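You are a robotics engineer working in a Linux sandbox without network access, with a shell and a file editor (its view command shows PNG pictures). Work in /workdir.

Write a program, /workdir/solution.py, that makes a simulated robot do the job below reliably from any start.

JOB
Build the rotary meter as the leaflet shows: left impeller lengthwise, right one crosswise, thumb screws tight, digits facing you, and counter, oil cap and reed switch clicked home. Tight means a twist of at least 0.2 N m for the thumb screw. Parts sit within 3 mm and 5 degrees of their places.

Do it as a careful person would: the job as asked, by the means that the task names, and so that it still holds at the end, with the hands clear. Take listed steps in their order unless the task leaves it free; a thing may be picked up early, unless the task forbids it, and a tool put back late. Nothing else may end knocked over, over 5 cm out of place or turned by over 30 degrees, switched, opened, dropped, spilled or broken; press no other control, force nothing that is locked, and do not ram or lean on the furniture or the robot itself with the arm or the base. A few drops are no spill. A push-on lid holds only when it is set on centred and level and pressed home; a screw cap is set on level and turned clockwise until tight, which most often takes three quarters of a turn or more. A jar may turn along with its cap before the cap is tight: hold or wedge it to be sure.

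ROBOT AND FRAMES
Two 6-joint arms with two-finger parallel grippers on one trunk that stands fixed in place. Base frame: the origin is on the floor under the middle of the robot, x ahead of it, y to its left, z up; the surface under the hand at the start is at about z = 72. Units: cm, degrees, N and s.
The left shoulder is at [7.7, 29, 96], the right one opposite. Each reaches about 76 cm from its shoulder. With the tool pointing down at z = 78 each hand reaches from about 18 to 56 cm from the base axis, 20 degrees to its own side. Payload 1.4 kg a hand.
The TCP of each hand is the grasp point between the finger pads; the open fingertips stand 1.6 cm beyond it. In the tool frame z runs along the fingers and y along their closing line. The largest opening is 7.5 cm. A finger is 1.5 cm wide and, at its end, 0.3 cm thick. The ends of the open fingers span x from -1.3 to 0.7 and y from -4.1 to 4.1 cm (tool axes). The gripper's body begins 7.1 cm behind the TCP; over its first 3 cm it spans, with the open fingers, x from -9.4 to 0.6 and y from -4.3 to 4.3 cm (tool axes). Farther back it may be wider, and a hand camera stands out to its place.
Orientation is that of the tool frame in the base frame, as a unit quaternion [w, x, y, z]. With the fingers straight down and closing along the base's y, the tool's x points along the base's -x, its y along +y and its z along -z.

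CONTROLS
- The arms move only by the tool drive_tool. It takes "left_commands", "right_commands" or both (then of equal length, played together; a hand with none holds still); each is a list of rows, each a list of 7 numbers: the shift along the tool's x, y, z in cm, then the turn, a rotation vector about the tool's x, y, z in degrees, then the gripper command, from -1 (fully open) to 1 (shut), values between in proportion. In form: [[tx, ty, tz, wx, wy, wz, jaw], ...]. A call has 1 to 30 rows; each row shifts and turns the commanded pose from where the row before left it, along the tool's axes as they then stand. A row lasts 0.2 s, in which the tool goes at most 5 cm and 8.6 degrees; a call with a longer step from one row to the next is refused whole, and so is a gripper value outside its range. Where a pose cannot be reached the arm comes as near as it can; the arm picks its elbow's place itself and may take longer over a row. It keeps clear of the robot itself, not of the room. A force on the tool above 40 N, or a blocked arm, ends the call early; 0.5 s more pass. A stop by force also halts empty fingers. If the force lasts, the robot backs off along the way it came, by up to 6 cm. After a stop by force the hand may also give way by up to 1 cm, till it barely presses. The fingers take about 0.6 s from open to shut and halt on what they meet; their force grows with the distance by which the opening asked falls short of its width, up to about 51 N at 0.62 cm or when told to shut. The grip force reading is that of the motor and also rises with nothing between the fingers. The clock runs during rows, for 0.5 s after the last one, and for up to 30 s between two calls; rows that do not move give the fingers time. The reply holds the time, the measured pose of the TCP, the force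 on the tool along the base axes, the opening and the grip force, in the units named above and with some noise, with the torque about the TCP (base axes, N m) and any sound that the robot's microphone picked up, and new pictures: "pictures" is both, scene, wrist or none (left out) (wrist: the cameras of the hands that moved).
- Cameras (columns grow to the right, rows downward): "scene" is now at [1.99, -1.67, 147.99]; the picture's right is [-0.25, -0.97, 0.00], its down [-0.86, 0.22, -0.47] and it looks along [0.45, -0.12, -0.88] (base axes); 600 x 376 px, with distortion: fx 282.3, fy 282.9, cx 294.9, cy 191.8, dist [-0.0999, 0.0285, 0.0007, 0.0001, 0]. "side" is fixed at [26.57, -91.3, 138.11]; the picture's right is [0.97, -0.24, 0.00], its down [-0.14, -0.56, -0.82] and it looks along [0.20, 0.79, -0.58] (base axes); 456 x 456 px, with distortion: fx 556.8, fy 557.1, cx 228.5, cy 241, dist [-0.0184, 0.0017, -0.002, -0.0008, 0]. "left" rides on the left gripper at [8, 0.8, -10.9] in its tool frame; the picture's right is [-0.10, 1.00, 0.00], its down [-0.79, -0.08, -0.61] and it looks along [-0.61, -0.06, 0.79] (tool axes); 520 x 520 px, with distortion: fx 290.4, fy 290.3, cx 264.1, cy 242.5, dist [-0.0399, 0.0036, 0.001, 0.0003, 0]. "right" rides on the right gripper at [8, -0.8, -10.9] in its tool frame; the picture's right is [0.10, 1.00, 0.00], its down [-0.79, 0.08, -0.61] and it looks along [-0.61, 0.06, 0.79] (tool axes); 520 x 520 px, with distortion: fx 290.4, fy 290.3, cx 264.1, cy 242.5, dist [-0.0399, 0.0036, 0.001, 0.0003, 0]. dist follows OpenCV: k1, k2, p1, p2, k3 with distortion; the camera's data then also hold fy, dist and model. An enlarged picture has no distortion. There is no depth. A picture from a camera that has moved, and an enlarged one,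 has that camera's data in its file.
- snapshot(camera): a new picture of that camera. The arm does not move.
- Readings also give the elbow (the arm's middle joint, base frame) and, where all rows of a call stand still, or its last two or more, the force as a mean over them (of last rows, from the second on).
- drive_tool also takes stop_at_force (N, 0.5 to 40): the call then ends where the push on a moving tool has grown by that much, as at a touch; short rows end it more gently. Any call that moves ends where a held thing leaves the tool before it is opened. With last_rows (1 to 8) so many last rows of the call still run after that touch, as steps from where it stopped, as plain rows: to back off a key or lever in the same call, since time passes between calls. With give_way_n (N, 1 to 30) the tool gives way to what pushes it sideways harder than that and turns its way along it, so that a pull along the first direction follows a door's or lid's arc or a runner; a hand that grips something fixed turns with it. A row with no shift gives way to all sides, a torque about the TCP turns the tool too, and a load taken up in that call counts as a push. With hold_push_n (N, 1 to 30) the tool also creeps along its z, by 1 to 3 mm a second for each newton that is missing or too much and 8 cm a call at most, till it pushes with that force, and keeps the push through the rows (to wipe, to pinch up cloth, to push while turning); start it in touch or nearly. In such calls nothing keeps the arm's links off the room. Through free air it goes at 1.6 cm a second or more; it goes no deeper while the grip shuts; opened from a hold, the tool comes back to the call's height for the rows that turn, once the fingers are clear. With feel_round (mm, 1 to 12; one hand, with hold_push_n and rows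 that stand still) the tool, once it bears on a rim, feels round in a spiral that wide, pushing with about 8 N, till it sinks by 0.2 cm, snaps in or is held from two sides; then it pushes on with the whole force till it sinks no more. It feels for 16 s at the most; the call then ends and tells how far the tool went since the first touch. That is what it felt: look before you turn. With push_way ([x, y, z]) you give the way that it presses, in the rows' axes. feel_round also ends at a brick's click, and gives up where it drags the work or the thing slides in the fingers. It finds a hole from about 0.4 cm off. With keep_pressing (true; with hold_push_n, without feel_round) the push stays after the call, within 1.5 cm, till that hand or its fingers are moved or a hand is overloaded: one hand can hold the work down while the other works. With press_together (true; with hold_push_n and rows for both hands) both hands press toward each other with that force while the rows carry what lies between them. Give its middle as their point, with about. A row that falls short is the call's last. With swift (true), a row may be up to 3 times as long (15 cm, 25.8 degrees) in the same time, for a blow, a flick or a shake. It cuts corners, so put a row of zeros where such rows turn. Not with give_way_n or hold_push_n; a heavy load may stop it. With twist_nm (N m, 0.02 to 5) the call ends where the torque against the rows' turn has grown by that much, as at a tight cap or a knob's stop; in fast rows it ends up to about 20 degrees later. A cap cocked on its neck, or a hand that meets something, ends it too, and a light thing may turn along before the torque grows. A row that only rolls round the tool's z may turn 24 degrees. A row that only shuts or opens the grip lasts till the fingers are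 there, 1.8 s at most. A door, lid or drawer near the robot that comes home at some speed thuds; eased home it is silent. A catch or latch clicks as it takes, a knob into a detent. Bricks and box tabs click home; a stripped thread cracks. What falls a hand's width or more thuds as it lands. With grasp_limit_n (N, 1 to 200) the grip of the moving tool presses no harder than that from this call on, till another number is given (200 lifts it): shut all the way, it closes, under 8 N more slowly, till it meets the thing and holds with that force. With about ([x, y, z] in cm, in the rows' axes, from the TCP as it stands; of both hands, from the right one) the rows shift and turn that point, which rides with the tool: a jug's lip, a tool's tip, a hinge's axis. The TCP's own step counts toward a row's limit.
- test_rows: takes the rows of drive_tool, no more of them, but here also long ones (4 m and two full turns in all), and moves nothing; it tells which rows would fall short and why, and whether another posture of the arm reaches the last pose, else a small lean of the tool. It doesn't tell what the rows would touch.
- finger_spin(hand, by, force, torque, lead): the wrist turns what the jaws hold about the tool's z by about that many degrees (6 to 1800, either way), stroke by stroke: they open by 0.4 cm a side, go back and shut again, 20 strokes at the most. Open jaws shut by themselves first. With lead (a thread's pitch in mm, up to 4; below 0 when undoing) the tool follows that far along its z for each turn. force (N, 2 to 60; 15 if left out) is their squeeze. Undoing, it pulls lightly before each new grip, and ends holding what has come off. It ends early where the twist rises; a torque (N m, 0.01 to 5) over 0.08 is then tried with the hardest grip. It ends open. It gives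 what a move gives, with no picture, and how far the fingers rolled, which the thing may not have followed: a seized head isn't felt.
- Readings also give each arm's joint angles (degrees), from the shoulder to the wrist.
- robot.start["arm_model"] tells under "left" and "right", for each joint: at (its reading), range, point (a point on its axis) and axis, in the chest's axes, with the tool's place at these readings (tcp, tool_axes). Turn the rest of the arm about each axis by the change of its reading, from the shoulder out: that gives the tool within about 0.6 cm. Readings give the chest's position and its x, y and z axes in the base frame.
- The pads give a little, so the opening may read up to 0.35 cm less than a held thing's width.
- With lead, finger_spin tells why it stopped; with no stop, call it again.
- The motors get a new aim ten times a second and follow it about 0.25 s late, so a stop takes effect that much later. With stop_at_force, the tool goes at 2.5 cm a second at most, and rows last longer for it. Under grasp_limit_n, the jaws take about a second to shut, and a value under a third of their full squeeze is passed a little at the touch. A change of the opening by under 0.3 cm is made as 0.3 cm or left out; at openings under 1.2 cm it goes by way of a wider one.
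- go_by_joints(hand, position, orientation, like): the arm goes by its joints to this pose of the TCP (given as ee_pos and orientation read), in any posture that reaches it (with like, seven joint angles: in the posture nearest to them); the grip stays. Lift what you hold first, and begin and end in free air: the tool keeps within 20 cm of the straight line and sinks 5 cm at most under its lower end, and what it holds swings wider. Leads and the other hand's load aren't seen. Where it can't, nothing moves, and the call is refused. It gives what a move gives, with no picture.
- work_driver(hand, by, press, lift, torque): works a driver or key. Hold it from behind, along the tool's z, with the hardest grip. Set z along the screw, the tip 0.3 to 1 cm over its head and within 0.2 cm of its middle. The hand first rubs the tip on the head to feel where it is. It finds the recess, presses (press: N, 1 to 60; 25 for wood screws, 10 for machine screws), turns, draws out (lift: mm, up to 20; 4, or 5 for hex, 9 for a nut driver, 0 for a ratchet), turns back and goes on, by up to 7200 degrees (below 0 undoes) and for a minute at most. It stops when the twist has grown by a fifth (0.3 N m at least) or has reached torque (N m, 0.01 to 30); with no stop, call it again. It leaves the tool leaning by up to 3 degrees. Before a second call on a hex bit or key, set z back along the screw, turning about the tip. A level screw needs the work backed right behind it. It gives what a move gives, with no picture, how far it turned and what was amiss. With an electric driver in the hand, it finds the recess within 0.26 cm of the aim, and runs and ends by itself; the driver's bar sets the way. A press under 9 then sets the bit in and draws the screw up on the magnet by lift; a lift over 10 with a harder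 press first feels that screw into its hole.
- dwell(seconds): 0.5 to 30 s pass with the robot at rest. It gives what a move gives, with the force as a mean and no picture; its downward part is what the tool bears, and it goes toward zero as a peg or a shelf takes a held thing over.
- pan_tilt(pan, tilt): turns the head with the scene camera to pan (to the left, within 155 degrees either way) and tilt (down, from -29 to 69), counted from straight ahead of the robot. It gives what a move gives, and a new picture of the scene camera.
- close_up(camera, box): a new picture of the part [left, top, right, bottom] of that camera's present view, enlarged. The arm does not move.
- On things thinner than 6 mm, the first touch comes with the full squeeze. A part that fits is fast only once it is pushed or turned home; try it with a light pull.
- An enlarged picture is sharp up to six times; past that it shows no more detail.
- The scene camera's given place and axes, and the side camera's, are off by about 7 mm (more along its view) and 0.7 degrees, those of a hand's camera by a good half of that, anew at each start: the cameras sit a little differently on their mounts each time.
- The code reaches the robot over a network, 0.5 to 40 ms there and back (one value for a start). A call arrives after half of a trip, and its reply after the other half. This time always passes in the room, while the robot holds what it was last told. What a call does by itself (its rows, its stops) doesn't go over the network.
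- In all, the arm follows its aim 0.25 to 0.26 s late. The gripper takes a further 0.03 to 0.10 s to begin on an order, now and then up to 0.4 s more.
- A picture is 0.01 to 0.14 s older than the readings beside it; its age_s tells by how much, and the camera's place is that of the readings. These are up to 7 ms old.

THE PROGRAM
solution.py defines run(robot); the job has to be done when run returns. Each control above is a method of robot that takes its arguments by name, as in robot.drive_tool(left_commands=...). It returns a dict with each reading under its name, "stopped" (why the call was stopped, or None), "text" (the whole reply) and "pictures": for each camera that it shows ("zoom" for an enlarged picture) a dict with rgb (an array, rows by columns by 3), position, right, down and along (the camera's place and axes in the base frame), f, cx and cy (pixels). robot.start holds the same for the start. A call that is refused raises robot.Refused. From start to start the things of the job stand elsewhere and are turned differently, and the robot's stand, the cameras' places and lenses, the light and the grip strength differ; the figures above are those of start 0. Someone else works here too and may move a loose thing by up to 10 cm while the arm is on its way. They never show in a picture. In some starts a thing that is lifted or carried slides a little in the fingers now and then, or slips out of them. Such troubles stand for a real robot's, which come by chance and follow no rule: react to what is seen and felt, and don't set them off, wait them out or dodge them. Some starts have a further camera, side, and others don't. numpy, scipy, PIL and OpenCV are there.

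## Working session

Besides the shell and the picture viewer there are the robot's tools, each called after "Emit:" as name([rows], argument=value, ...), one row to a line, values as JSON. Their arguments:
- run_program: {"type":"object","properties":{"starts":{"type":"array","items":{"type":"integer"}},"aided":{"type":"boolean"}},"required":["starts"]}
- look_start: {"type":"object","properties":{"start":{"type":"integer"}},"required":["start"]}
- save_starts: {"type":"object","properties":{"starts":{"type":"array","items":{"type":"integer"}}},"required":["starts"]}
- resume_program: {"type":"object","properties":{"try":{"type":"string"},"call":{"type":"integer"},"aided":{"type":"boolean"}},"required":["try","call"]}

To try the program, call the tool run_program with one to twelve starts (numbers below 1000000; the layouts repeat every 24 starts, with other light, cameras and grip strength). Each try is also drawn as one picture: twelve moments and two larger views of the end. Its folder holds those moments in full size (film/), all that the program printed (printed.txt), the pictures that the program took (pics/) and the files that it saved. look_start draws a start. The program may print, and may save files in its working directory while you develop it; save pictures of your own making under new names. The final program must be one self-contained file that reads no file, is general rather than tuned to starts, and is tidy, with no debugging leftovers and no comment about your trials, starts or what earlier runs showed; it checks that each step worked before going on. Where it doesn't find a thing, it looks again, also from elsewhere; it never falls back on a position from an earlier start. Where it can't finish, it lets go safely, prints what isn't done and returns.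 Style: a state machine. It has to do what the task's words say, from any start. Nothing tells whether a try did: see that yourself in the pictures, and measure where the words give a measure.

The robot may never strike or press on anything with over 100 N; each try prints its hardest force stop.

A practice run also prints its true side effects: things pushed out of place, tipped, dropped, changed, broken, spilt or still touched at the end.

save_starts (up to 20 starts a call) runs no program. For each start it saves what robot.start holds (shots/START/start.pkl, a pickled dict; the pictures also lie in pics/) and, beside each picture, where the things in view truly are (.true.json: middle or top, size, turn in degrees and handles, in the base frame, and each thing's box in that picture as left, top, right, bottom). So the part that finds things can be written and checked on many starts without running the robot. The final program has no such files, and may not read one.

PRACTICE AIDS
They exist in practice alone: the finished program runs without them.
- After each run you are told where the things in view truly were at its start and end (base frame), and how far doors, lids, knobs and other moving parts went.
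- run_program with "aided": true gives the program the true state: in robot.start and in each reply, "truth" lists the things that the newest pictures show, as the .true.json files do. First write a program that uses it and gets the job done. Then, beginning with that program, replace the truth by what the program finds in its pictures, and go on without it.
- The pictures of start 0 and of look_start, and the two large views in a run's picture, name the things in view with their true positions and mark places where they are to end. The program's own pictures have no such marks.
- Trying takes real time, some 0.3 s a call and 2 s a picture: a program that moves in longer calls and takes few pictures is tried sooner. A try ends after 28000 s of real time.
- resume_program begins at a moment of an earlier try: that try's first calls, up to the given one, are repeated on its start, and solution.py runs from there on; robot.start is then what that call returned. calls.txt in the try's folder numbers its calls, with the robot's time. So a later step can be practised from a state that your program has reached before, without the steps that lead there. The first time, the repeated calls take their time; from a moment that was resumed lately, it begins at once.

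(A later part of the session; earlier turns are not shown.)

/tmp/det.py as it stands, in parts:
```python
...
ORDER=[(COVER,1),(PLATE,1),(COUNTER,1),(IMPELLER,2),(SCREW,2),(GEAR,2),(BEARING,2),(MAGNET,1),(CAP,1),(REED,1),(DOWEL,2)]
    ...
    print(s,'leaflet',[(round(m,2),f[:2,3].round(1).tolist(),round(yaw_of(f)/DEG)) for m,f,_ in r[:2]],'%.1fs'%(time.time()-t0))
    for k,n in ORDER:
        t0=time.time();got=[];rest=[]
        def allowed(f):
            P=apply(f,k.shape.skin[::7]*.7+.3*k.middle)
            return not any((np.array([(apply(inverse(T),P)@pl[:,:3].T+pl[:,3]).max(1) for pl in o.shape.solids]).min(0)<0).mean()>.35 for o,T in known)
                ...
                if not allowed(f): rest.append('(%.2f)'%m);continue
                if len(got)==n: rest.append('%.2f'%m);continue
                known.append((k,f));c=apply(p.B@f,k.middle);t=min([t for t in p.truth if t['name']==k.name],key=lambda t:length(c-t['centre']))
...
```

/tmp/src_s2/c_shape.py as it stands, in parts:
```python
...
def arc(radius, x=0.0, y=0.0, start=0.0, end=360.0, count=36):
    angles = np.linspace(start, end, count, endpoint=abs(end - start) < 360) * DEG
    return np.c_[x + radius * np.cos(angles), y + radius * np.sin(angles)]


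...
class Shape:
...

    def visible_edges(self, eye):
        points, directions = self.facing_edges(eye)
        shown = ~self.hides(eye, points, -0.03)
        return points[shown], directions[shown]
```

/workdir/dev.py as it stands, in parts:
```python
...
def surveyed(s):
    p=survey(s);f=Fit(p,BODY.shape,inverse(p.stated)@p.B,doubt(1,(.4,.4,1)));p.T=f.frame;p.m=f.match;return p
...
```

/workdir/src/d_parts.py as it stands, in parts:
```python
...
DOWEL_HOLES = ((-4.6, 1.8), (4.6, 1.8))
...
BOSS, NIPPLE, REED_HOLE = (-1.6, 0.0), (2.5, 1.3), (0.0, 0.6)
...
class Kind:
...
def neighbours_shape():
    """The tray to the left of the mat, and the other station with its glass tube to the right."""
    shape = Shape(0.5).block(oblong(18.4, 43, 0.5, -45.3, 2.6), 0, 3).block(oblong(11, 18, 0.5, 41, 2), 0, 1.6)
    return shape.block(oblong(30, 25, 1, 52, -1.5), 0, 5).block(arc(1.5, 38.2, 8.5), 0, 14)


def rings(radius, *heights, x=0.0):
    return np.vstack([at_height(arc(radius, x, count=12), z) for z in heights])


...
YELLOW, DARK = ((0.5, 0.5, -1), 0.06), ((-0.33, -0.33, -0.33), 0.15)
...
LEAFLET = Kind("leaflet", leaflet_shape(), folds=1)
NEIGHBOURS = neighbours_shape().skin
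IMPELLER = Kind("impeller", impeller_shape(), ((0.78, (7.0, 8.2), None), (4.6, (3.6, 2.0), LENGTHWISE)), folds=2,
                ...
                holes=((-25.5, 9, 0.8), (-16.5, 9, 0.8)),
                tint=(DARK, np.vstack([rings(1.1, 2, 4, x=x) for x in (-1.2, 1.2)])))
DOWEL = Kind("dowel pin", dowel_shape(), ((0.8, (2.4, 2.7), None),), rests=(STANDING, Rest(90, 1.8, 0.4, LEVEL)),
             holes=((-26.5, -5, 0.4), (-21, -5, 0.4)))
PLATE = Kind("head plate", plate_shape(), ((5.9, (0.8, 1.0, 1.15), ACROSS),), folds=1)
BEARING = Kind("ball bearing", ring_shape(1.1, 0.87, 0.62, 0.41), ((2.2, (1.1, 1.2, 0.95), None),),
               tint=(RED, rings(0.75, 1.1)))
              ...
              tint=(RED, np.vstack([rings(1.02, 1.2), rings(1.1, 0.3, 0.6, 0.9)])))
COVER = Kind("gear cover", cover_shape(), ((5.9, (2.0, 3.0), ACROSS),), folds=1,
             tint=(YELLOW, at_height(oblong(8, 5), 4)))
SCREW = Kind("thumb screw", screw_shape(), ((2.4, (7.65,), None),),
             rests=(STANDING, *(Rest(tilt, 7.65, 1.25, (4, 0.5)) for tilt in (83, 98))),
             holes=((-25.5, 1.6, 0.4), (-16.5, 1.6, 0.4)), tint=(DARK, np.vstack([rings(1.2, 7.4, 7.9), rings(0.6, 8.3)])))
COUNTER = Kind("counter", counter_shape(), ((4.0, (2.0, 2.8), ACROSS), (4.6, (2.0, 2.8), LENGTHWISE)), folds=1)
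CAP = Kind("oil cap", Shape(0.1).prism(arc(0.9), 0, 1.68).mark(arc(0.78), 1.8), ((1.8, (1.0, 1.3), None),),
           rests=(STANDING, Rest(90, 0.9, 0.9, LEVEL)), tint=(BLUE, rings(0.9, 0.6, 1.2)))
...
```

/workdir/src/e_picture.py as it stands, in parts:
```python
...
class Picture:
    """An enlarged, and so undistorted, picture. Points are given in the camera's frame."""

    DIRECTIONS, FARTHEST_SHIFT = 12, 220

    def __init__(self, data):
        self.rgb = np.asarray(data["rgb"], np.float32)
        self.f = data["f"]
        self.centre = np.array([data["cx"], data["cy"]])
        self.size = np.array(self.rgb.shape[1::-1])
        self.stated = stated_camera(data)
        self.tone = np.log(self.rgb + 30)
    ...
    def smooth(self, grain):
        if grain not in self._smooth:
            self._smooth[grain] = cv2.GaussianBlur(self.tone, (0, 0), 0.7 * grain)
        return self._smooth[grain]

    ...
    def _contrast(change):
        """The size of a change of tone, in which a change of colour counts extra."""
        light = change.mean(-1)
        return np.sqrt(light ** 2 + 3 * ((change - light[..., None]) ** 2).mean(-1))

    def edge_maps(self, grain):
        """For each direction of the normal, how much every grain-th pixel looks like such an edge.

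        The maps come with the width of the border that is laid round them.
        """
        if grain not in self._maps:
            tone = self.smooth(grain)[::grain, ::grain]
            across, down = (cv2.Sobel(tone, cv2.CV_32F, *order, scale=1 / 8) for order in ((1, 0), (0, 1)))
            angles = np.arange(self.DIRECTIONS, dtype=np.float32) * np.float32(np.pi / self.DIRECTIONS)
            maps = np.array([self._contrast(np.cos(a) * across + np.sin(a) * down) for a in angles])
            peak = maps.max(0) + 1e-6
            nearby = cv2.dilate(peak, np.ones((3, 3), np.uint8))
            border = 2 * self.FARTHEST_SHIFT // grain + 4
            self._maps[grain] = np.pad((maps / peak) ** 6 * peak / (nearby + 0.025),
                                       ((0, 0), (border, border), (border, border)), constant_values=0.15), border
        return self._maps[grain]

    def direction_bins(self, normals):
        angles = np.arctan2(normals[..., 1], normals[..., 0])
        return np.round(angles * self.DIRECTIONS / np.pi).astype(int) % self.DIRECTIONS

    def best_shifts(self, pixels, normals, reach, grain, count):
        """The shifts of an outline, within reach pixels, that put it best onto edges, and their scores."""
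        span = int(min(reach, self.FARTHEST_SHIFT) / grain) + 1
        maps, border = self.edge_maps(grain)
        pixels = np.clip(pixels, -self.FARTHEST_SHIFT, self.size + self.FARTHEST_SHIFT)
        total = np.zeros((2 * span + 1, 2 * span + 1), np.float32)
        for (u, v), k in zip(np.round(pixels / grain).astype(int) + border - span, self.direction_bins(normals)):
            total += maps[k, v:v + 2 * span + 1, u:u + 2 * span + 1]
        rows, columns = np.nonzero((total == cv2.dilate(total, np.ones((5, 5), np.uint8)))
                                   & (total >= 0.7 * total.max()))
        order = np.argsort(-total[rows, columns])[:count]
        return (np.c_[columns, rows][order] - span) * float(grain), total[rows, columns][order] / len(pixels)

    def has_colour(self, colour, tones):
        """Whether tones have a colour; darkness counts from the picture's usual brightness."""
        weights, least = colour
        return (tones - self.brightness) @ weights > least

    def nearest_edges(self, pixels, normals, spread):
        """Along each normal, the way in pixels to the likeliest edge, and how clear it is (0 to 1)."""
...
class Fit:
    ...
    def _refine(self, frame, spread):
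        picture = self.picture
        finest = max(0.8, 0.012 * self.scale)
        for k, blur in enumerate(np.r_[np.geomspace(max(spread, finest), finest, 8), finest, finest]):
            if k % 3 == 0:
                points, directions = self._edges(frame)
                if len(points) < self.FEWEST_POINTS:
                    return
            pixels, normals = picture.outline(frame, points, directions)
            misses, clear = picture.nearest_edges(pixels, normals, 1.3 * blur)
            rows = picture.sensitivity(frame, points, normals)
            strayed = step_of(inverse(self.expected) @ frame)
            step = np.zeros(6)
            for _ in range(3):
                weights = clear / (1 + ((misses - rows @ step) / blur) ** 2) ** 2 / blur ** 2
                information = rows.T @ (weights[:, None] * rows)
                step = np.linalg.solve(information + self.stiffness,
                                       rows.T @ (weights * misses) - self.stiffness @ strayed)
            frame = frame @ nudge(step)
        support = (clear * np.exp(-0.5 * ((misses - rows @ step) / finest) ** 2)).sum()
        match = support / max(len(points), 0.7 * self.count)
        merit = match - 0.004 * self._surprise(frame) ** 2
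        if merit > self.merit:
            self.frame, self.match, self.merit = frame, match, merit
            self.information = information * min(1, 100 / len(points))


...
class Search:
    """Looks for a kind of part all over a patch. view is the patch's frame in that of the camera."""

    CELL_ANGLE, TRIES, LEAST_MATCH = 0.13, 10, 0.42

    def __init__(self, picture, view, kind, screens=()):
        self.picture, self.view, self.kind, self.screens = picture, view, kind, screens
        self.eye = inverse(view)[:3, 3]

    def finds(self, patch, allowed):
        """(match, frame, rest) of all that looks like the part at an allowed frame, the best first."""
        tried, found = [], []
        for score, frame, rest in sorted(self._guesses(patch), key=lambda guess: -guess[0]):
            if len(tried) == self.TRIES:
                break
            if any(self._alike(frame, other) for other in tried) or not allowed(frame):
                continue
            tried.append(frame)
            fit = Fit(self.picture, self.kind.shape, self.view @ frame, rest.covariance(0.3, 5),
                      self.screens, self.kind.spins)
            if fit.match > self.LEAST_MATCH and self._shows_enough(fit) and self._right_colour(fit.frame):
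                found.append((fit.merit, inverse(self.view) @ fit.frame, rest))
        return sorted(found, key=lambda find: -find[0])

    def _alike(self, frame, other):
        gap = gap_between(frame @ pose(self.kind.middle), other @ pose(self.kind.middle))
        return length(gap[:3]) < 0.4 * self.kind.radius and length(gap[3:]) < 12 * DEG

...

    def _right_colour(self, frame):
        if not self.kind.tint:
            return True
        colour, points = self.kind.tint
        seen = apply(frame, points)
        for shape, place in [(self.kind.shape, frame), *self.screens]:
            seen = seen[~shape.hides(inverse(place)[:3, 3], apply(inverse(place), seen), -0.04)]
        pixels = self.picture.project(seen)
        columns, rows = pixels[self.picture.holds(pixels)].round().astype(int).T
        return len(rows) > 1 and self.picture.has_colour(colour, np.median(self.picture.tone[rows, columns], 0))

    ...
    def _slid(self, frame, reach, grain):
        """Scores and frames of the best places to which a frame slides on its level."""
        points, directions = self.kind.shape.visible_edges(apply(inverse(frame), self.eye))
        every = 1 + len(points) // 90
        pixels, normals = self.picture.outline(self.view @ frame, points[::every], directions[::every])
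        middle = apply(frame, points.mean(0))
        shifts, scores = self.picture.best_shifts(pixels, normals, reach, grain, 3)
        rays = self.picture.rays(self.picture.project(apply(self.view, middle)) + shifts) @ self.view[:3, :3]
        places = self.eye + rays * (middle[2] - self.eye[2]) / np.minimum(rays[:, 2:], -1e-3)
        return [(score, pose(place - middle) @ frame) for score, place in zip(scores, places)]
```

View /tmp/m.png

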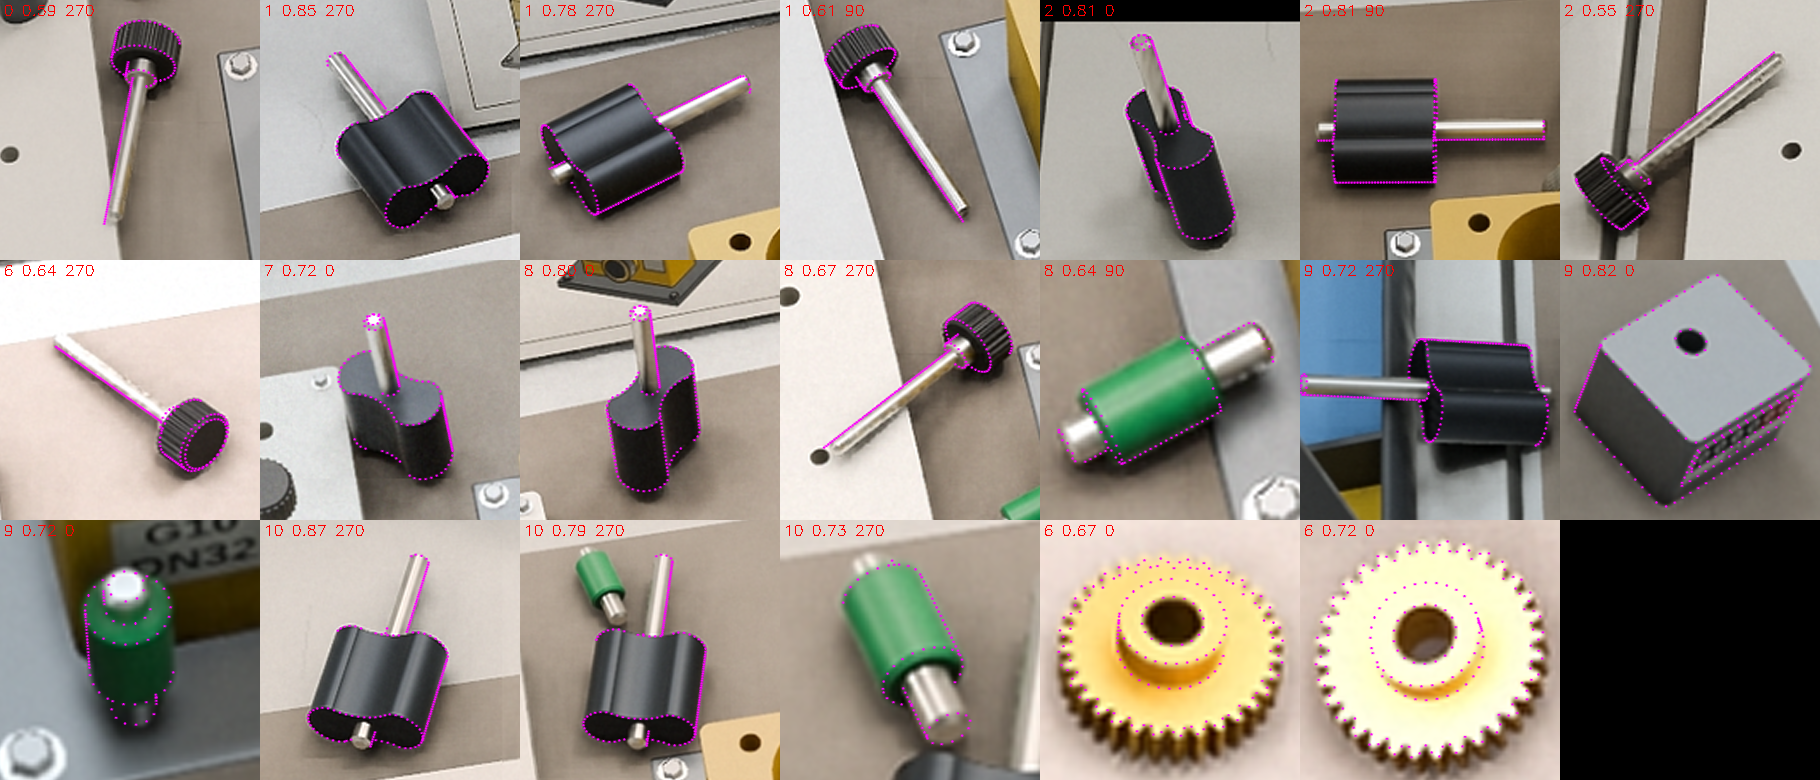

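```bash
cd /workdir && python3 - <<'E'
p='src/e_picture.py';s=open(p).read()
s=s.replace("DIRECTIONS, FARTHEST_SHIFT = 12, 220","DIRECTIONS, FARTHEST_SHIFT = 12, 260")
a=s.index('    def edge_maps');b=s.index('    def has_colour')
s=s[:a]+'''    def edge_maps(self, grain):
        """For each direction of the normal, how much every grain-th pixel looks like such an edge (0 to 100)."""
        if grain not in self._maps:
            tone = self.smooth(grain)[::grain, ::grain]
            across, down = (cv2.Sobel(tone, cv2.CV_32F, *order, scale=1 / 8) for order in ((1, 0), (0, 1)))
            xx, yy, both = (self._contrast(change) ** 2 for change in (across, down, across + down))
            angles = np.arange(self.DIRECTIONS, dtype=np.float32) * np.float32(np.pi / self.DIRECTIONS)
            squares = [abs(c * c * xx + s * s * yy + c * s * (both - xx - yy))
                       for c, s in zip(np.cos(angles), np.sin(angles))]
            peak = functools.reduce(np.maximum, squares) + 1e-12
            ridge = 100 * np.sqrt(peak) / (np.sqrt(cv2.dilate(peak, np.ones((3, 3), np.uint8))) + 0.025)
            self._maps[grain] = np.array([((square / peak) ** 3 * ridge).astype(np.uint8) for square in squares])
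        return self._maps[grain]

    def direction_bins(self, normals):
        angles = np.arctan2(normals[..., 1], normals[..., 0])
        return np.round(angles * self.DIRECTIONS / np.pi).astype(int) % self.DIRECTIONS

    def shares(self, normals):
        """Weights for the points of an outline, by which its long straight parts don't outvote the rest."""
        bins = self.direction_bins(normals)
        counts = np.bincount(bins, minlength=self.DIRECTIONS)
        weights = (np.roll(counts, 1) + counts + np.roll(counts, -1))[bins] ** -0.5
        return weights / weights.sum()

    def best_shifts(self, pixels, normals, reach, grain, count):
        """The shifts of an outline, within reach pixels, that put it best onto edges, and their scores."""
        span = int(min(reach, self.FARTHEST_SHIFT) / grain) + 1
        maps = self.edge_maps(grain)
        places = np.round(np.clip(pixels, -self.size / 2, 1.5 * self.size) / grain).astype(int)
        low, high = places.min(0) - span, places.max(0) + span + 1
        window = np.full((self.DIRECTIONS, *(high - low)[::-1]), 15, np.uint8)
        (left, top), (right, bottom) = np.clip([low, high], 0, maps.shape[:0:-1])
        if left < right and top < bottom:
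            window[:, top - low[1]:bottom - low[1], left - low[0]:right - low[0]] = maps[:, top:bottom, left:right]
        total = np.zeros((2 * span + 1, 2 * span + 1), np.float32)
        for (u, v), k, share in zip(places - span - low, self.direction_bins(normals), np.float32(self.shares(normals))):
            total += share * window[k, v:v + 2 * span + 1, u:u + 2 * span + 1]
        rows, columns = np.nonzero((total == cv2.dilate(total, np.ones((5, 5), np.uint8)))
                                   & (total >= 0.7 * total.max()))
        order = np.argsort(-total[rows, columns])[:count]
        return (np.c_[columns, rows][order] - span) * float(grain), total[rows, columns][order]

'''+s[b:]
s=s.replace('''        support = (clear * np.exp(-0.5 * ((misses - rows @ step) / finest) ** 2)).sum()
        match = support / max(len(points), 0.7 * self.count)
''','''        support = clear * np.exp(-0.5 * ((misses - rows @ step) / finest) ** 2)
        match = support @ picture.shares(normals) * min(1, len(points) / (0.7 * self.count))
''')
s=s.replace("every = 1 + len(points) // 90","every = 1 + 2 * (len(points) // 160)")
s=s.replace('''            if any(self._alike(frame, other) for other in tried) or not allowed(frame):
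                continue
''','''            if any(self._alike(frame, other) for other in tried):
                continue
            if not (allowed(frame) and self._right_colour(self.view @ frame, 0.3)):
                continue
''').replace("self._right_colour(fit.frame):\n                found.append((fit.merit, inverse","self._right_colour(fit.frame, 0.6):\n                found.append(((fit.merit - 0.3) * np.sqrt(fit.count), inverse")
s=s.replace("def _right_colour(self, frame):","def _right_colour(self, frame, share):").replace("return len(rows) > 1 and self.picture.has_colour(colour, np.median(self.picture.tone[rows, columns], 0))","return len(rows) > 1 and self.picture.has_colour(colour, self.picture.tone[rows, columns]).mean() > share")
s=s.replace("key=lambda guess: -guess[0]):","key=lambda guess: -guess[0])[:self.GUESSES]:").replace("CELL_ANGLE, TRIES, LEAST_MATCH = 0.13, 10, 0.42","CELL_ANGLE, GUESSES, TRIES, LEAST_MATCH = 0.13, 600, 14, 0.42")
s=s.replace('"""(match, frame, rest) of all','"""(evidence, frame, rest) of all')
open(p,'w').write(s)
p='src/d_parts.py';s=open(p).read()
s=s.replace("ACROSS),), folds=1)\nBEARING","ACROSS),), folds=1,\n             tint=(DARK, np.vstack([rings(0.2, 1.4, at=hole) for hole in DOWEL_HOLES])))\nBEARING")
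s=s.replace("LENGTHWISE)), folds=1)\nCAP","LENGTHWISE)), folds=1,\n               tint=(DARK, rings(0.2, 3.6, at=REED_HOLE)))\nCAP")
s=s.replace("*heights, x=0.0)","*heights, at=(0, 0))").replace("arc(radius, x, count=12)","arc(radius, *at, count=12)").replace("rings(1.1, 2, 4, x=x)","rings(1.1, 2, 4, at=(x, 0))")
s=s.replace("NEIGHBOURS = neighbours_shape().skin",'NEIGHBOURS = Kind("neighbours", neighbours_shape())')
open(p,'w').write(s)
p='src/c_shape.py';s=open(p).read()
s=s.replace('''    def visible_edges(self''','''    def contains(self, points):
        return np.any([(points @ planes[:, :3].T + planes[:, 3]).max(1) < 0 for planes in self.solids], 0)

    def visible_edges(self''')
open(p,'w').write(s)
s=open('/tmp/det.py').read()
s=s.replace("    for k,n in ORDER:","    known+=[(NEIGHBOURS,np.eye(4))]+[(LEAFLET,f) for m,f,_ in r[:1]];surveyed.cache_clear()\n    for k,n in ORDER:").replace("'%.2f'%m","'%.1f'%m")
open('/tmp/det.py','w').write(s)
E
python3 build.py;(./py /tmp/det.py 0 1 2 3 4 5 > /tmp/a.txt 2>&1 & ./py /tmp/det.py 6 7 8 9 10 11 > /tmp/b.txt 2>&1; wait); cat /tmp/a.txt /tmp/b.txt | sed 's/np.float64//g;s/ \[\]//g'
```

```text
0 leaflet [((1.72), [-5.8, 17.0], 0)] 0.4s
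   cove 11.2 3s | plat 8.8 2s | coun 9.6 [5.8] 2s | impe 8.0 9.9 1s | scre 4.3 4.9 [4.2] 5s | gear 8.6 8.1 2s | bear 8.8 3.9 0s | coup 5.2 0s | cap 6.2 3s | swit 5.5 [2.1] 3s | pin 4.0 3.9 0s
1 leaflet [((2.54), [-0.7, 16.7], -1), ((1.7), [9.0, 18.0], -4)] 0.3s
   cove 11.0 2s | plat 9.4 2s | coun 10.6 [2.3] 2s | impe 9.8 8.1 [2.6] 7s | scre 5.8 4.3 BAD 0.8 0 12 [2.2] 4s | gear 7.7 7.6 1s | bear 9.0 8.4 0s | coup 6.2 0s | cap 6.6 3s | swit 5.9 [3.0] 4s | pin 4.5 4.0 0s
2 leaflet [((4.29), [-8.3, 17.0], 0), ((3.93), [-8.3, 17.0], 0)] 0.4s
   cove 10.9 3s | plat 9.1 2s | coun 10.6 [4.2] 2s | impe 5.1 1.7 BAD 25.0 -5 1 8s | scre 4.1 4.4 BAD 6.1 0 -8 [2.4] 5s | gear 8.0 7.5 2s | bear 9.0 8.8 0s | coup 9.1 0s | cap 6.2 3s | swit 5.9 [2.7] 3s | pin 4.7 4.4 0s
3 leaflet [((3.48), [-7.6, 16.9], 0), ((3.01), [6.6, 19.6], 8)] 0.3s
   cove 9.5 3s | plat 8.2 2s | coun 10.6 [5.6] 2s | impe 7.5 7.1 [2.3] 8s | scre 5.7 7.1 0s | gear 6.7 MISSING 2s | bear 7.8 7.7 0s | coup 2.8 0s | cap 6.2 3s | swit 5.4 [1.9] 4s | pin 3.9 4.6 0s
4 leaflet [((3.5), [1.3, 18.9], 3)] 0.3s
   cove 9.3 3s | plat 7.0 2s | coun 9.7 [3.2] 2s | impe 8.2 9.2 9s | scre 5.1 4.7 [2.0] 5s | gear 6.2 5.5 2s | bear 7.9 7.8 0s | coup 4.2 0s | cap 6.1 3s | swit 5.4 5s | pin 3.5 2.9 0s
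5 leaflet 0.3s
   cove 10.5 [1.8] 3s | plat 8.7 2s | coun 10.3 [5.5] 2s | impe 8.2 8.8 [5.0] 8s | scre 4.6 5.5 0s | gear 7.6 4.3 3s | bear 8.8 8.0 0s | coup 5.1 1s | cap 6.0 3s | swit 5.6 [2.6] 3s | pin 4.2 3.8 0s
6 leaflet 0.4s
   cove 10.1 3s | plat 6.3 2s | coun 9.1 [2.0] 2s | impe 7.3 8.0 1s | scre 3.8 4.4 [3.7] 4s | gear 7.9 7.1 [2.2] 3s | bear 8.6 8.5 1s | coup 2.1 0s | cap 6.2 2s | swit 5.4 [3.1] 3s | pin 1.6 1.3 0s
7 leaflet [((3.52), [-8.8, 17.0], 0), ((1.62), [3.7, 20.9], 3)] 0.4s
   cove 10.5 3s | plat 7.9 2s | coun 10.2 [3.8] 2s | impe 8.0 7.6 [3.8] 8s | scre 3.9 5.3 0s | gear 6.8 6.3 [2.3] 2s | bear 8.6 8.5 0s | coup 3.9 0s | cap 5.6 2s | swit 5.8 [1.6] 4s | pin 3.4 3.7 0s
8 leaflet [((1.62), [10.6, 16.9], 0), ((1.38), [-2.0, 19.6], 0)] 0.4s
   cove 10.9 2s | plat 9.8 2s | coun 10.0 [2.1] 2s | impe 7.8 9.5 [3.1] 8s | scre 4.7 4.7 [4.1] 5s | gear 7.9 7.5 1s | bear 8.5 5.2 0s | coup 5.8 0s | cap 6.8 2s | swit 4.3 [2.8] 4s | pin 3.9 4.2 0s
9 leaflet [((4.71), [0.6, 17.3], 2), ((3.58), [1.7, 17.0], 1)] 0.4s
   cove 10.1 2s | plat 7.8 [1.4] 2s | coun 9.8 2s | impe 8.7 6.8 [4.5] 9s | scre 4.3 5.7 0s | gear 6.3 6.3 2s | bear 8.6 8.6 0s | coup 6.9 0s | cap 6.2 3s | swit 5.3 [2.5] 4s | pin 3.7 4.2 0s
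10 leaflet [((5.66), [8.7, 21.7], 1), ((3.57), [10.0, 21.4], 2)] 0.5s
   cove 10.6 [2.8] 2s | plat 9.2 2s | coun 8.9 [1.7] 2s | impe 10.0 8.1 7s | scre 4.7 5.2 0s | gear 7.1 MISSING 2s | bear 8.3 MISSING 0s | coup 6.9 0s | cap 6.5 2s | swit 5.1 4s | pin 3.8 4.1 0s
11 leaflet [((3.13), [4.1, 18.8], 7)] 0.4s
   cove 11.1 3s | plat 8.8 2s | coun 10.4 [1.8] 2s | impe 7.9 9.4 [2.9] 9s | scre 4.5 3.3 BAD 14.6 0 -7 [2.1] 5s | gear 7.1 3.6 2s | bear 8.4 8.2 0s | coup 4.5 0s | cap 6.0 2s | swit 6.1 [2.1] 4s | pin 3.9 4.1 0s
```

```bash
cd /workdir && ls && wc -l src/*.py exp/*.py
```

```text
build.py
cal.pkl
cal1.py
dev.py
devlog.py
exp
fing.py
geo.py
kin0.py
lib.py
mont.py
pics
plot.py
py
runs
sh.py
shots
solution.py
src
start0
tr.py
   91 src/a_geom.py
   71 src/b_kin.py
  127 src/c_shape.py
  214 src/d_parts.py
  320 src/e_picture.py
  125 src/f_belief.py
  170 src/g_arm.py
  106 src/h_plan.py
  132 exp/cell0.py
   26 exp/e1.py
   25 exp/e2.py
   24 exp/e3.py
   20 exp/e4.py
   24 exp/e5.py
   12 exp/e6.py
   35 exp/e7.py
   32 exp/simple.py
 1554 total
```

```bash
cd /workdir && cat src/a_geom.py src/b_kin.py src/c_shape.py
```

```text
import enum
import functools
import itertools
from dataclasses import dataclass

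import cv2
import numpy as np
from scipy.linalg import block_diag
from scipy.ndimage import maximum_filter1d
from scipy.spatial import ConvexHull
from scipy.spatial.transform import Rotation

DEG = np.pi / 180
UP = np.array([0.0, 0.0, 1.0])


# ---------------------------------------------------------------------------
# Poses: 4 x 4 matrices, lengths in cm, angles in radians
# ---------------------------------------------------------------------------

def pose(position=(0, 0, 0), rotation=None):
    result = np.eye(4)
    result[:3, 3] = position
    if rotation is not None:
        result[:3, :3] = rotation
    return result


def shift(x=0.0, y=0.0, z=0.0):
    return pose((x, y, z))


def turn(axis, angle):
    """Turn about the x, y or z axis; an array of angles gives an array of poses."""
    angle = np.asarray(angle, float)
    i, j = {"x": (1, 2), "y": (2, 0), "z": (0, 1)}[axis]
    result = np.tile(np.eye(4), angle.shape + (1, 1))
    result[..., i, i] = result[..., j, j] = np.cos(angle)
    result[..., j, i] = np.sin(angle)
    result[..., i, j] = -np.sin(angle)
    return result


def inverse(frame):
    return np.linalg.inv(frame)


def apply(frame, points):
    """Points given in a frame (or in each of several frames), in the outer frame."""
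    points = np.asarray(points, float)
    if points.ndim == 1:
        return frame[..., :3, :3] @ points + frame[..., :3, 3]
    return points @ np.swapaxes(frame[..., :3, :3], -1, -2) + frame[..., None, :3, 3]


def nudge(step):
    """The pose made of a shift step[:3] and a rotation vector step[3:]."""
    return pose(step[:3], cv2.Rodrigues(np.array(step[3:], float))[0])


def step_of(frame):
    """The reverse of nudge."""
    return np.r_[frame[:3, 3], Rotation.from_matrix(frame[:3, :3]).as_rotvec()]


def gap_between(start, end):
    """Shift and rotation vector from one pose to another, along the outer axes."""
    spin = Rotation.from_matrix(end[:3, :3] @ start[:3, :3].T).as_rotvec()
    return np.r_[end[:3, 3] - start[:3, 3], spin]


def length(vectors):
    return np.linalg.norm(vectors, axis=-1)


def unit(vectors):
    return vectors / np.maximum(length(vectors), 1e-12)[..., None]


def wrap(angle, period=2 * np.pi):
    return (angle + period / 2) % period - period / 2


def yaw_of(frame):
    return np.arctan2(frame[1, 0], frame[0, 0])


def tilt_of(frame):
    return np.arccos(np.clip(frame[2, 2], -1, 1))


# ---------------------------------------------------------------------------
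# Kinematics of one arm
# ---------------------------------------------------------------------------

class Linkage:
    """Joints: swing, shoulder, elbow, wrist pitch, wrist yaw, roll; alike for both arms."""

    SHOULDER, UPPER, FORE, FORE_SIDE, WRIST, HAND, CRANK = 2.0, 26.4, 24.5, 6.0, 7.39, 16.64, 4.4
    TOOL = pose((HAND, 0, -CRANK), [[0, 0, 1], [0, 1, 0], [-1, 0, 0]])
    LOW = np.array([-140, -80, 24, -84, -82, -113]) * DEG
    HIGH = np.array([140, 110, 165, 84, 82, 113]) * DEG

    def __init__(self, start, side):
        chest = pose(start["chest position"], np.array(start["chest axes"]).T)
        points = apply(chest, start["arm_model"][side]["point"])
        self.base = np.r_[points[0, :2], points[1, 2]]
        self.mirror = 1 if side == "right" else -1

    def from_reading(self, angles):
        swing, shoulder, _, elbow, pitch, yaw, roll = angles
        return np.array([self.mirror * swing, shoulder, elbow, pitch,
                         self.mirror * (90 - yaw), self.mirror * roll]) * DEG

    def frames(self, q):
        """The frame after each joint, and that of the tool."""
        q = np.moveaxis(np.asarray(q), -1, 0)
        links = (pose(self.base) @ turn("z", q[0]),
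                 shift(self.SHOULDER) @ turn("y", q[1]),
                 shift(z=self.UPPER) @ turn("y", q[2] - np.pi / 2),
                 shift(self.FORE, 0, self.FORE_SIDE) @ turn("y", q[3]),
                 shift(self.WRIST) @ turn("z", q[4]),
                 turn("x", q[5]),
                 self.TOOL)
        return list(itertools.accumulate(links, np.matmul))

    def tool(self, q):
        return self.frames(q)[-1]

    def jacobian(self, q, point=(0, 0, 0)):
        """Shift of a point of the tool and turn of the tool per radian of each joint."""
        frames = self.frames(q)
        axes = np.array([frame[:3, k] for frame, k in zip(frames, (2, 1, 1, 1, 2, 0))])
        levers = apply(frames[-1], point) - np.array([frame[:3, 3] for frame in frames[:6]])
        return np.vstack([np.cross(axes, levers).T, axes.T])

    def joints(self, tool):
        """Joint angles for one or many tool poses; what is too far is met in height only."""
        hand = tool @ inverse(self.TOOL)
        wrist = hand[..., :3, 3] - self.base
        swing = np.arctan2(wrist[..., 1], wrist[..., 0])
        local = turn("z", -swing) @ hand
        yaw = np.arcsin(np.clip(local[..., 1, 0], -1, 1))
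        dip = np.arctan2(-local[..., 2, 0], local[..., 0, 0])
        roll = np.arctan2(-local[..., 1, 2], local[..., 1, 1])
        out = np.hypot(wrist[..., 0], wrist[..., 1]) - self.SHOULDER - self.WRIST * np.cos(dip)
        up = wrist[..., 2] + self.WRIST * np.sin(dip)
        fore = np.hypot(self.FORE, self.FORE_SIDE)
        least_bend = self.LOW[2] - 1e-4 - np.arctan2(self.FORE_SIDE, self.FORE)
        longest = self.UPPER ** 2 + fore ** 2 + 2 * self.UPPER * fore * np.cos(least_bend)
        out = np.minimum(out, np.sqrt(np.maximum(longest - up ** 2, 0)))
        bend = np.arccos(np.clip((out ** 2 + up ** 2 - self.UPPER ** 2 - fore ** 2)
                                 / (2 * self.UPPER * fore), -1, 1))
        shoulder = np.arctan2(out, up) - np.arctan2(fore * np.sin(bend), self.UPPER + fore * np.cos(bend))
        elbow = bend + np.arctan2(self.FORE_SIDE, self.FORE)
        return np.stack([swing, shoulder, elbow, dip + np.pi / 2 - shoulder - elbow, yaw, roll], -1)

    def margin(self, q):
        """How far the joints are from the nearest end of their working range."""
        return np.minimum(q - self.LOW, self.HIGH - q).min(-1)


# ---------------------------------------------------------------------------
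# Shapes: edges to match in pictures, convex solids that hide things, skin points to keep clear of
# ---------------------------------------------------------------------------

def arc(radius, x=0.0, y=0.0, start=0.0, end=360.0, count=36):
    angles = np.linspace(start, end, count, endpoint=abs(end - start) < 360) * DEG
    return np.c_[x + radius * np.cos(angles), y + radius * np.sin(angles)]


def oblong(size_x, size_y, radius=0.01, x=0.0, y=0.0):
    """A rectangle with rounded corners, anticlockwise."""
    corners = ((1, 1), (-1, 1), (-1, -1), (1, -1))
    return np.vstack([arc(radius, x + i * (size_x / 2 - radius), y + j * (size_y / 2 - radius),
                          90 * k, 90 * k + 90, 6) for k, (i, j) in enumerate(corners)])


def at_height(outline, z):
    return np.c_[outline, np.full(len(outline), float(z))]


def along(line, spacing, closed=True):
    """Evenly spaced points of a polyline, and its direction at each."""
    line = np.vstack([line, line[:1]]) if closed else np.asarray(line, float)
    legs = np.diff(line, axis=0)
    run = np.r_[0, np.cumsum(length(legs))]
    count = max(16 if closed else 1, round(run[-1] / spacing))
    marks = (np.arange(count) + 0.5) * run[-1] / count
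    leg = np.searchsorted(run, marks) - 1
    return line[leg] + unit(legs[leg]) * (marks - run[leg])[:, None], unit(legs[leg])


class Shape:
    def __init__(self, spacing=0.2):
        self.spacing = spacing
        self.edges = np.zeros((0, 4, 3))    # point, direction, normals of the two faces that meet there
        self.sharp = np.zeros(0, bool)      # the other edges show only where they are the outline
        self.solids = []                    # the bounding planes of each convex piece
        self.corners = np.zeros((0, 3))
        self.skin = np.zeros((0, 3))

    def _add_edges(self, points, directions, first, second, sharp=True):
        rows = np.stack(np.broadcast_arrays(points, directions, first, second), 1)
        self.edges = np.vstack([self.edges, rows])
        self.sharp = np.r_[self.sharp, np.full(len(rows), sharp)]

    def solid(self, corners):
        hull = ConvexHull(corners)
        self.solids.append(np.unique(hull.equations.round(4), axis=0))
        self.corners = np.vstack([self.corners, hull.points[hull.vertices]])
        return self

    def block(self, outline, bottom, top, frame=np.eye(4)):
        """A convex prism that takes up room but has no edges to match."""
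        rim = along(outline, 2 * self.spacing)[0]
        levels = np.linspace(bottom, top, 2 + int((top - bottom) / (4 * self.spacing)))
        middle = rim.mean(0)
        rings = 1 + int(length(rim - middle).min() / (4 * self.spacing))
        lid = [at_height(middle + (rim[::2] - middle) * k / rings, top) for k in range(1, rings)]
        self.skin = np.vstack([self.skin, apply(frame, np.vstack([at_height(rim, z) for z in levels] + lid))])
        return self.solid(apply(frame, np.vstack([at_height(outline[::2], z) for z in (bottom, top)])))

    def wall(self, outline, bottom, top, frame=np.eye(4), rims=(True, True)):
        """The edges of a prism: its lower and upper rim and the lines along its side."""
        def outward(directions):
            return np.cross(directions, UP) @ frame[:3, :3].T

        for z, facing, wanted in zip((bottom, top), (-1, 1), rims):
            if wanted:
                points, directions = along(at_height(outline, z), self.spacing)
                self._add_edges(apply(frame, points), directions @ frame[:3, :3].T,
                                outward(directions), facing * frame[:3, 2])
        sides = outward(unit(at_height(np.roll(outline, -1, 0) - outline, 0)))
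        heights = along([[bottom], [top]], self.spacing, closed=False)[0][:, 0]
        for z in heights:
            self._add_edges(apply(frame, at_height(outline, z)), frame[:3, 2],
                            sides, np.roll(sides, 1, 0), sharp=False)
        return self

    def prism(self, outline, bottom, top, frame=np.eye(4), rims=(True, True)):
        return self.block(outline, bottom, top, frame).wall(outline, bottom, top, frame, rims)

    def mark(self, outline, z, frame=np.eye(4), facing=1):
        """A closed line on a flat face: the rim of a hole, or a change of colour."""
        points, directions = along(apply(frame, at_height(outline, z)), self.spacing)
        self._add_edges(points, directions, facing * frame[:3, 2], facing * frame[:3, 2])
        return self

    def loft(self, sections):
        """A solid through a row of cross-sections, of which only the outline is matched."""
        for k, (near, far) in enumerate(zip(sections, sections[1:])):
            self.solid(np.vstack([near, far]))
            faces = unit(np.cross(np.roll(near, -1, 0) - near, far - near))
            faces *= np.sign(((near - near.mean(0)) * faces).sum(1))[:, None]
            for i, face in enumerate(faces):
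                self._add_edges(*along([near[i], far[i]], self.spacing, False), face, faces[i - 1], False)
                if k == 0:
                    end = unit(near.mean(0) - far.mean(0)) * [0, 0, 1]
                    self._add_edges(*along([near[i - 1], near[i]], self.spacing / 2, False), faces[i - 1], end, False)
        return self

    def facing_edges(self, eye):
        """Points and directions of the edges that are turned towards an eye."""
        first, second = np.einsum("nkj,nj->kn", self.edges[:, 2:], unit(eye - self.edges[:, 0])) > 0
        shown = np.where(self.sharp, first | second, first != second)
        return self.edges[shown, 0], self.edges[shown, 1]

    def hides(self, eye, points, grown):
        """Which points lie in or behind this shape, grown by a margin, as seen from an eye."""
        hidden = np.zeros(len(points), bool)
        for planes in self.solids:
            outside = planes[:, :3] @ eye + planes[:, 3] - grown
            slope = (points - eye) @ planes[:, :3].T
            cut = -outside / np.where(abs(slope) < 1e-9, 1e-9, slope)
            enters = np.where(slope <= -1e-9, cut, 0).max(1, initial=0)
            leaves = np.where(slope > -1e-9, cut, 1).min(1, initial=1)
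            hidden |= enters < leaves
        return hidden

    def contains(self, points):
        return np.any([(points @ planes[:, :3].T + planes[:, 3]).max(1) < 0 for planes in self.solids], 0)

    def visible_edges(self, eye):
        points, directions = self.facing_edges(eye)
        shown = ~self.hides(eye, points, -0.03)
        return points[shown], directions[shown]
```

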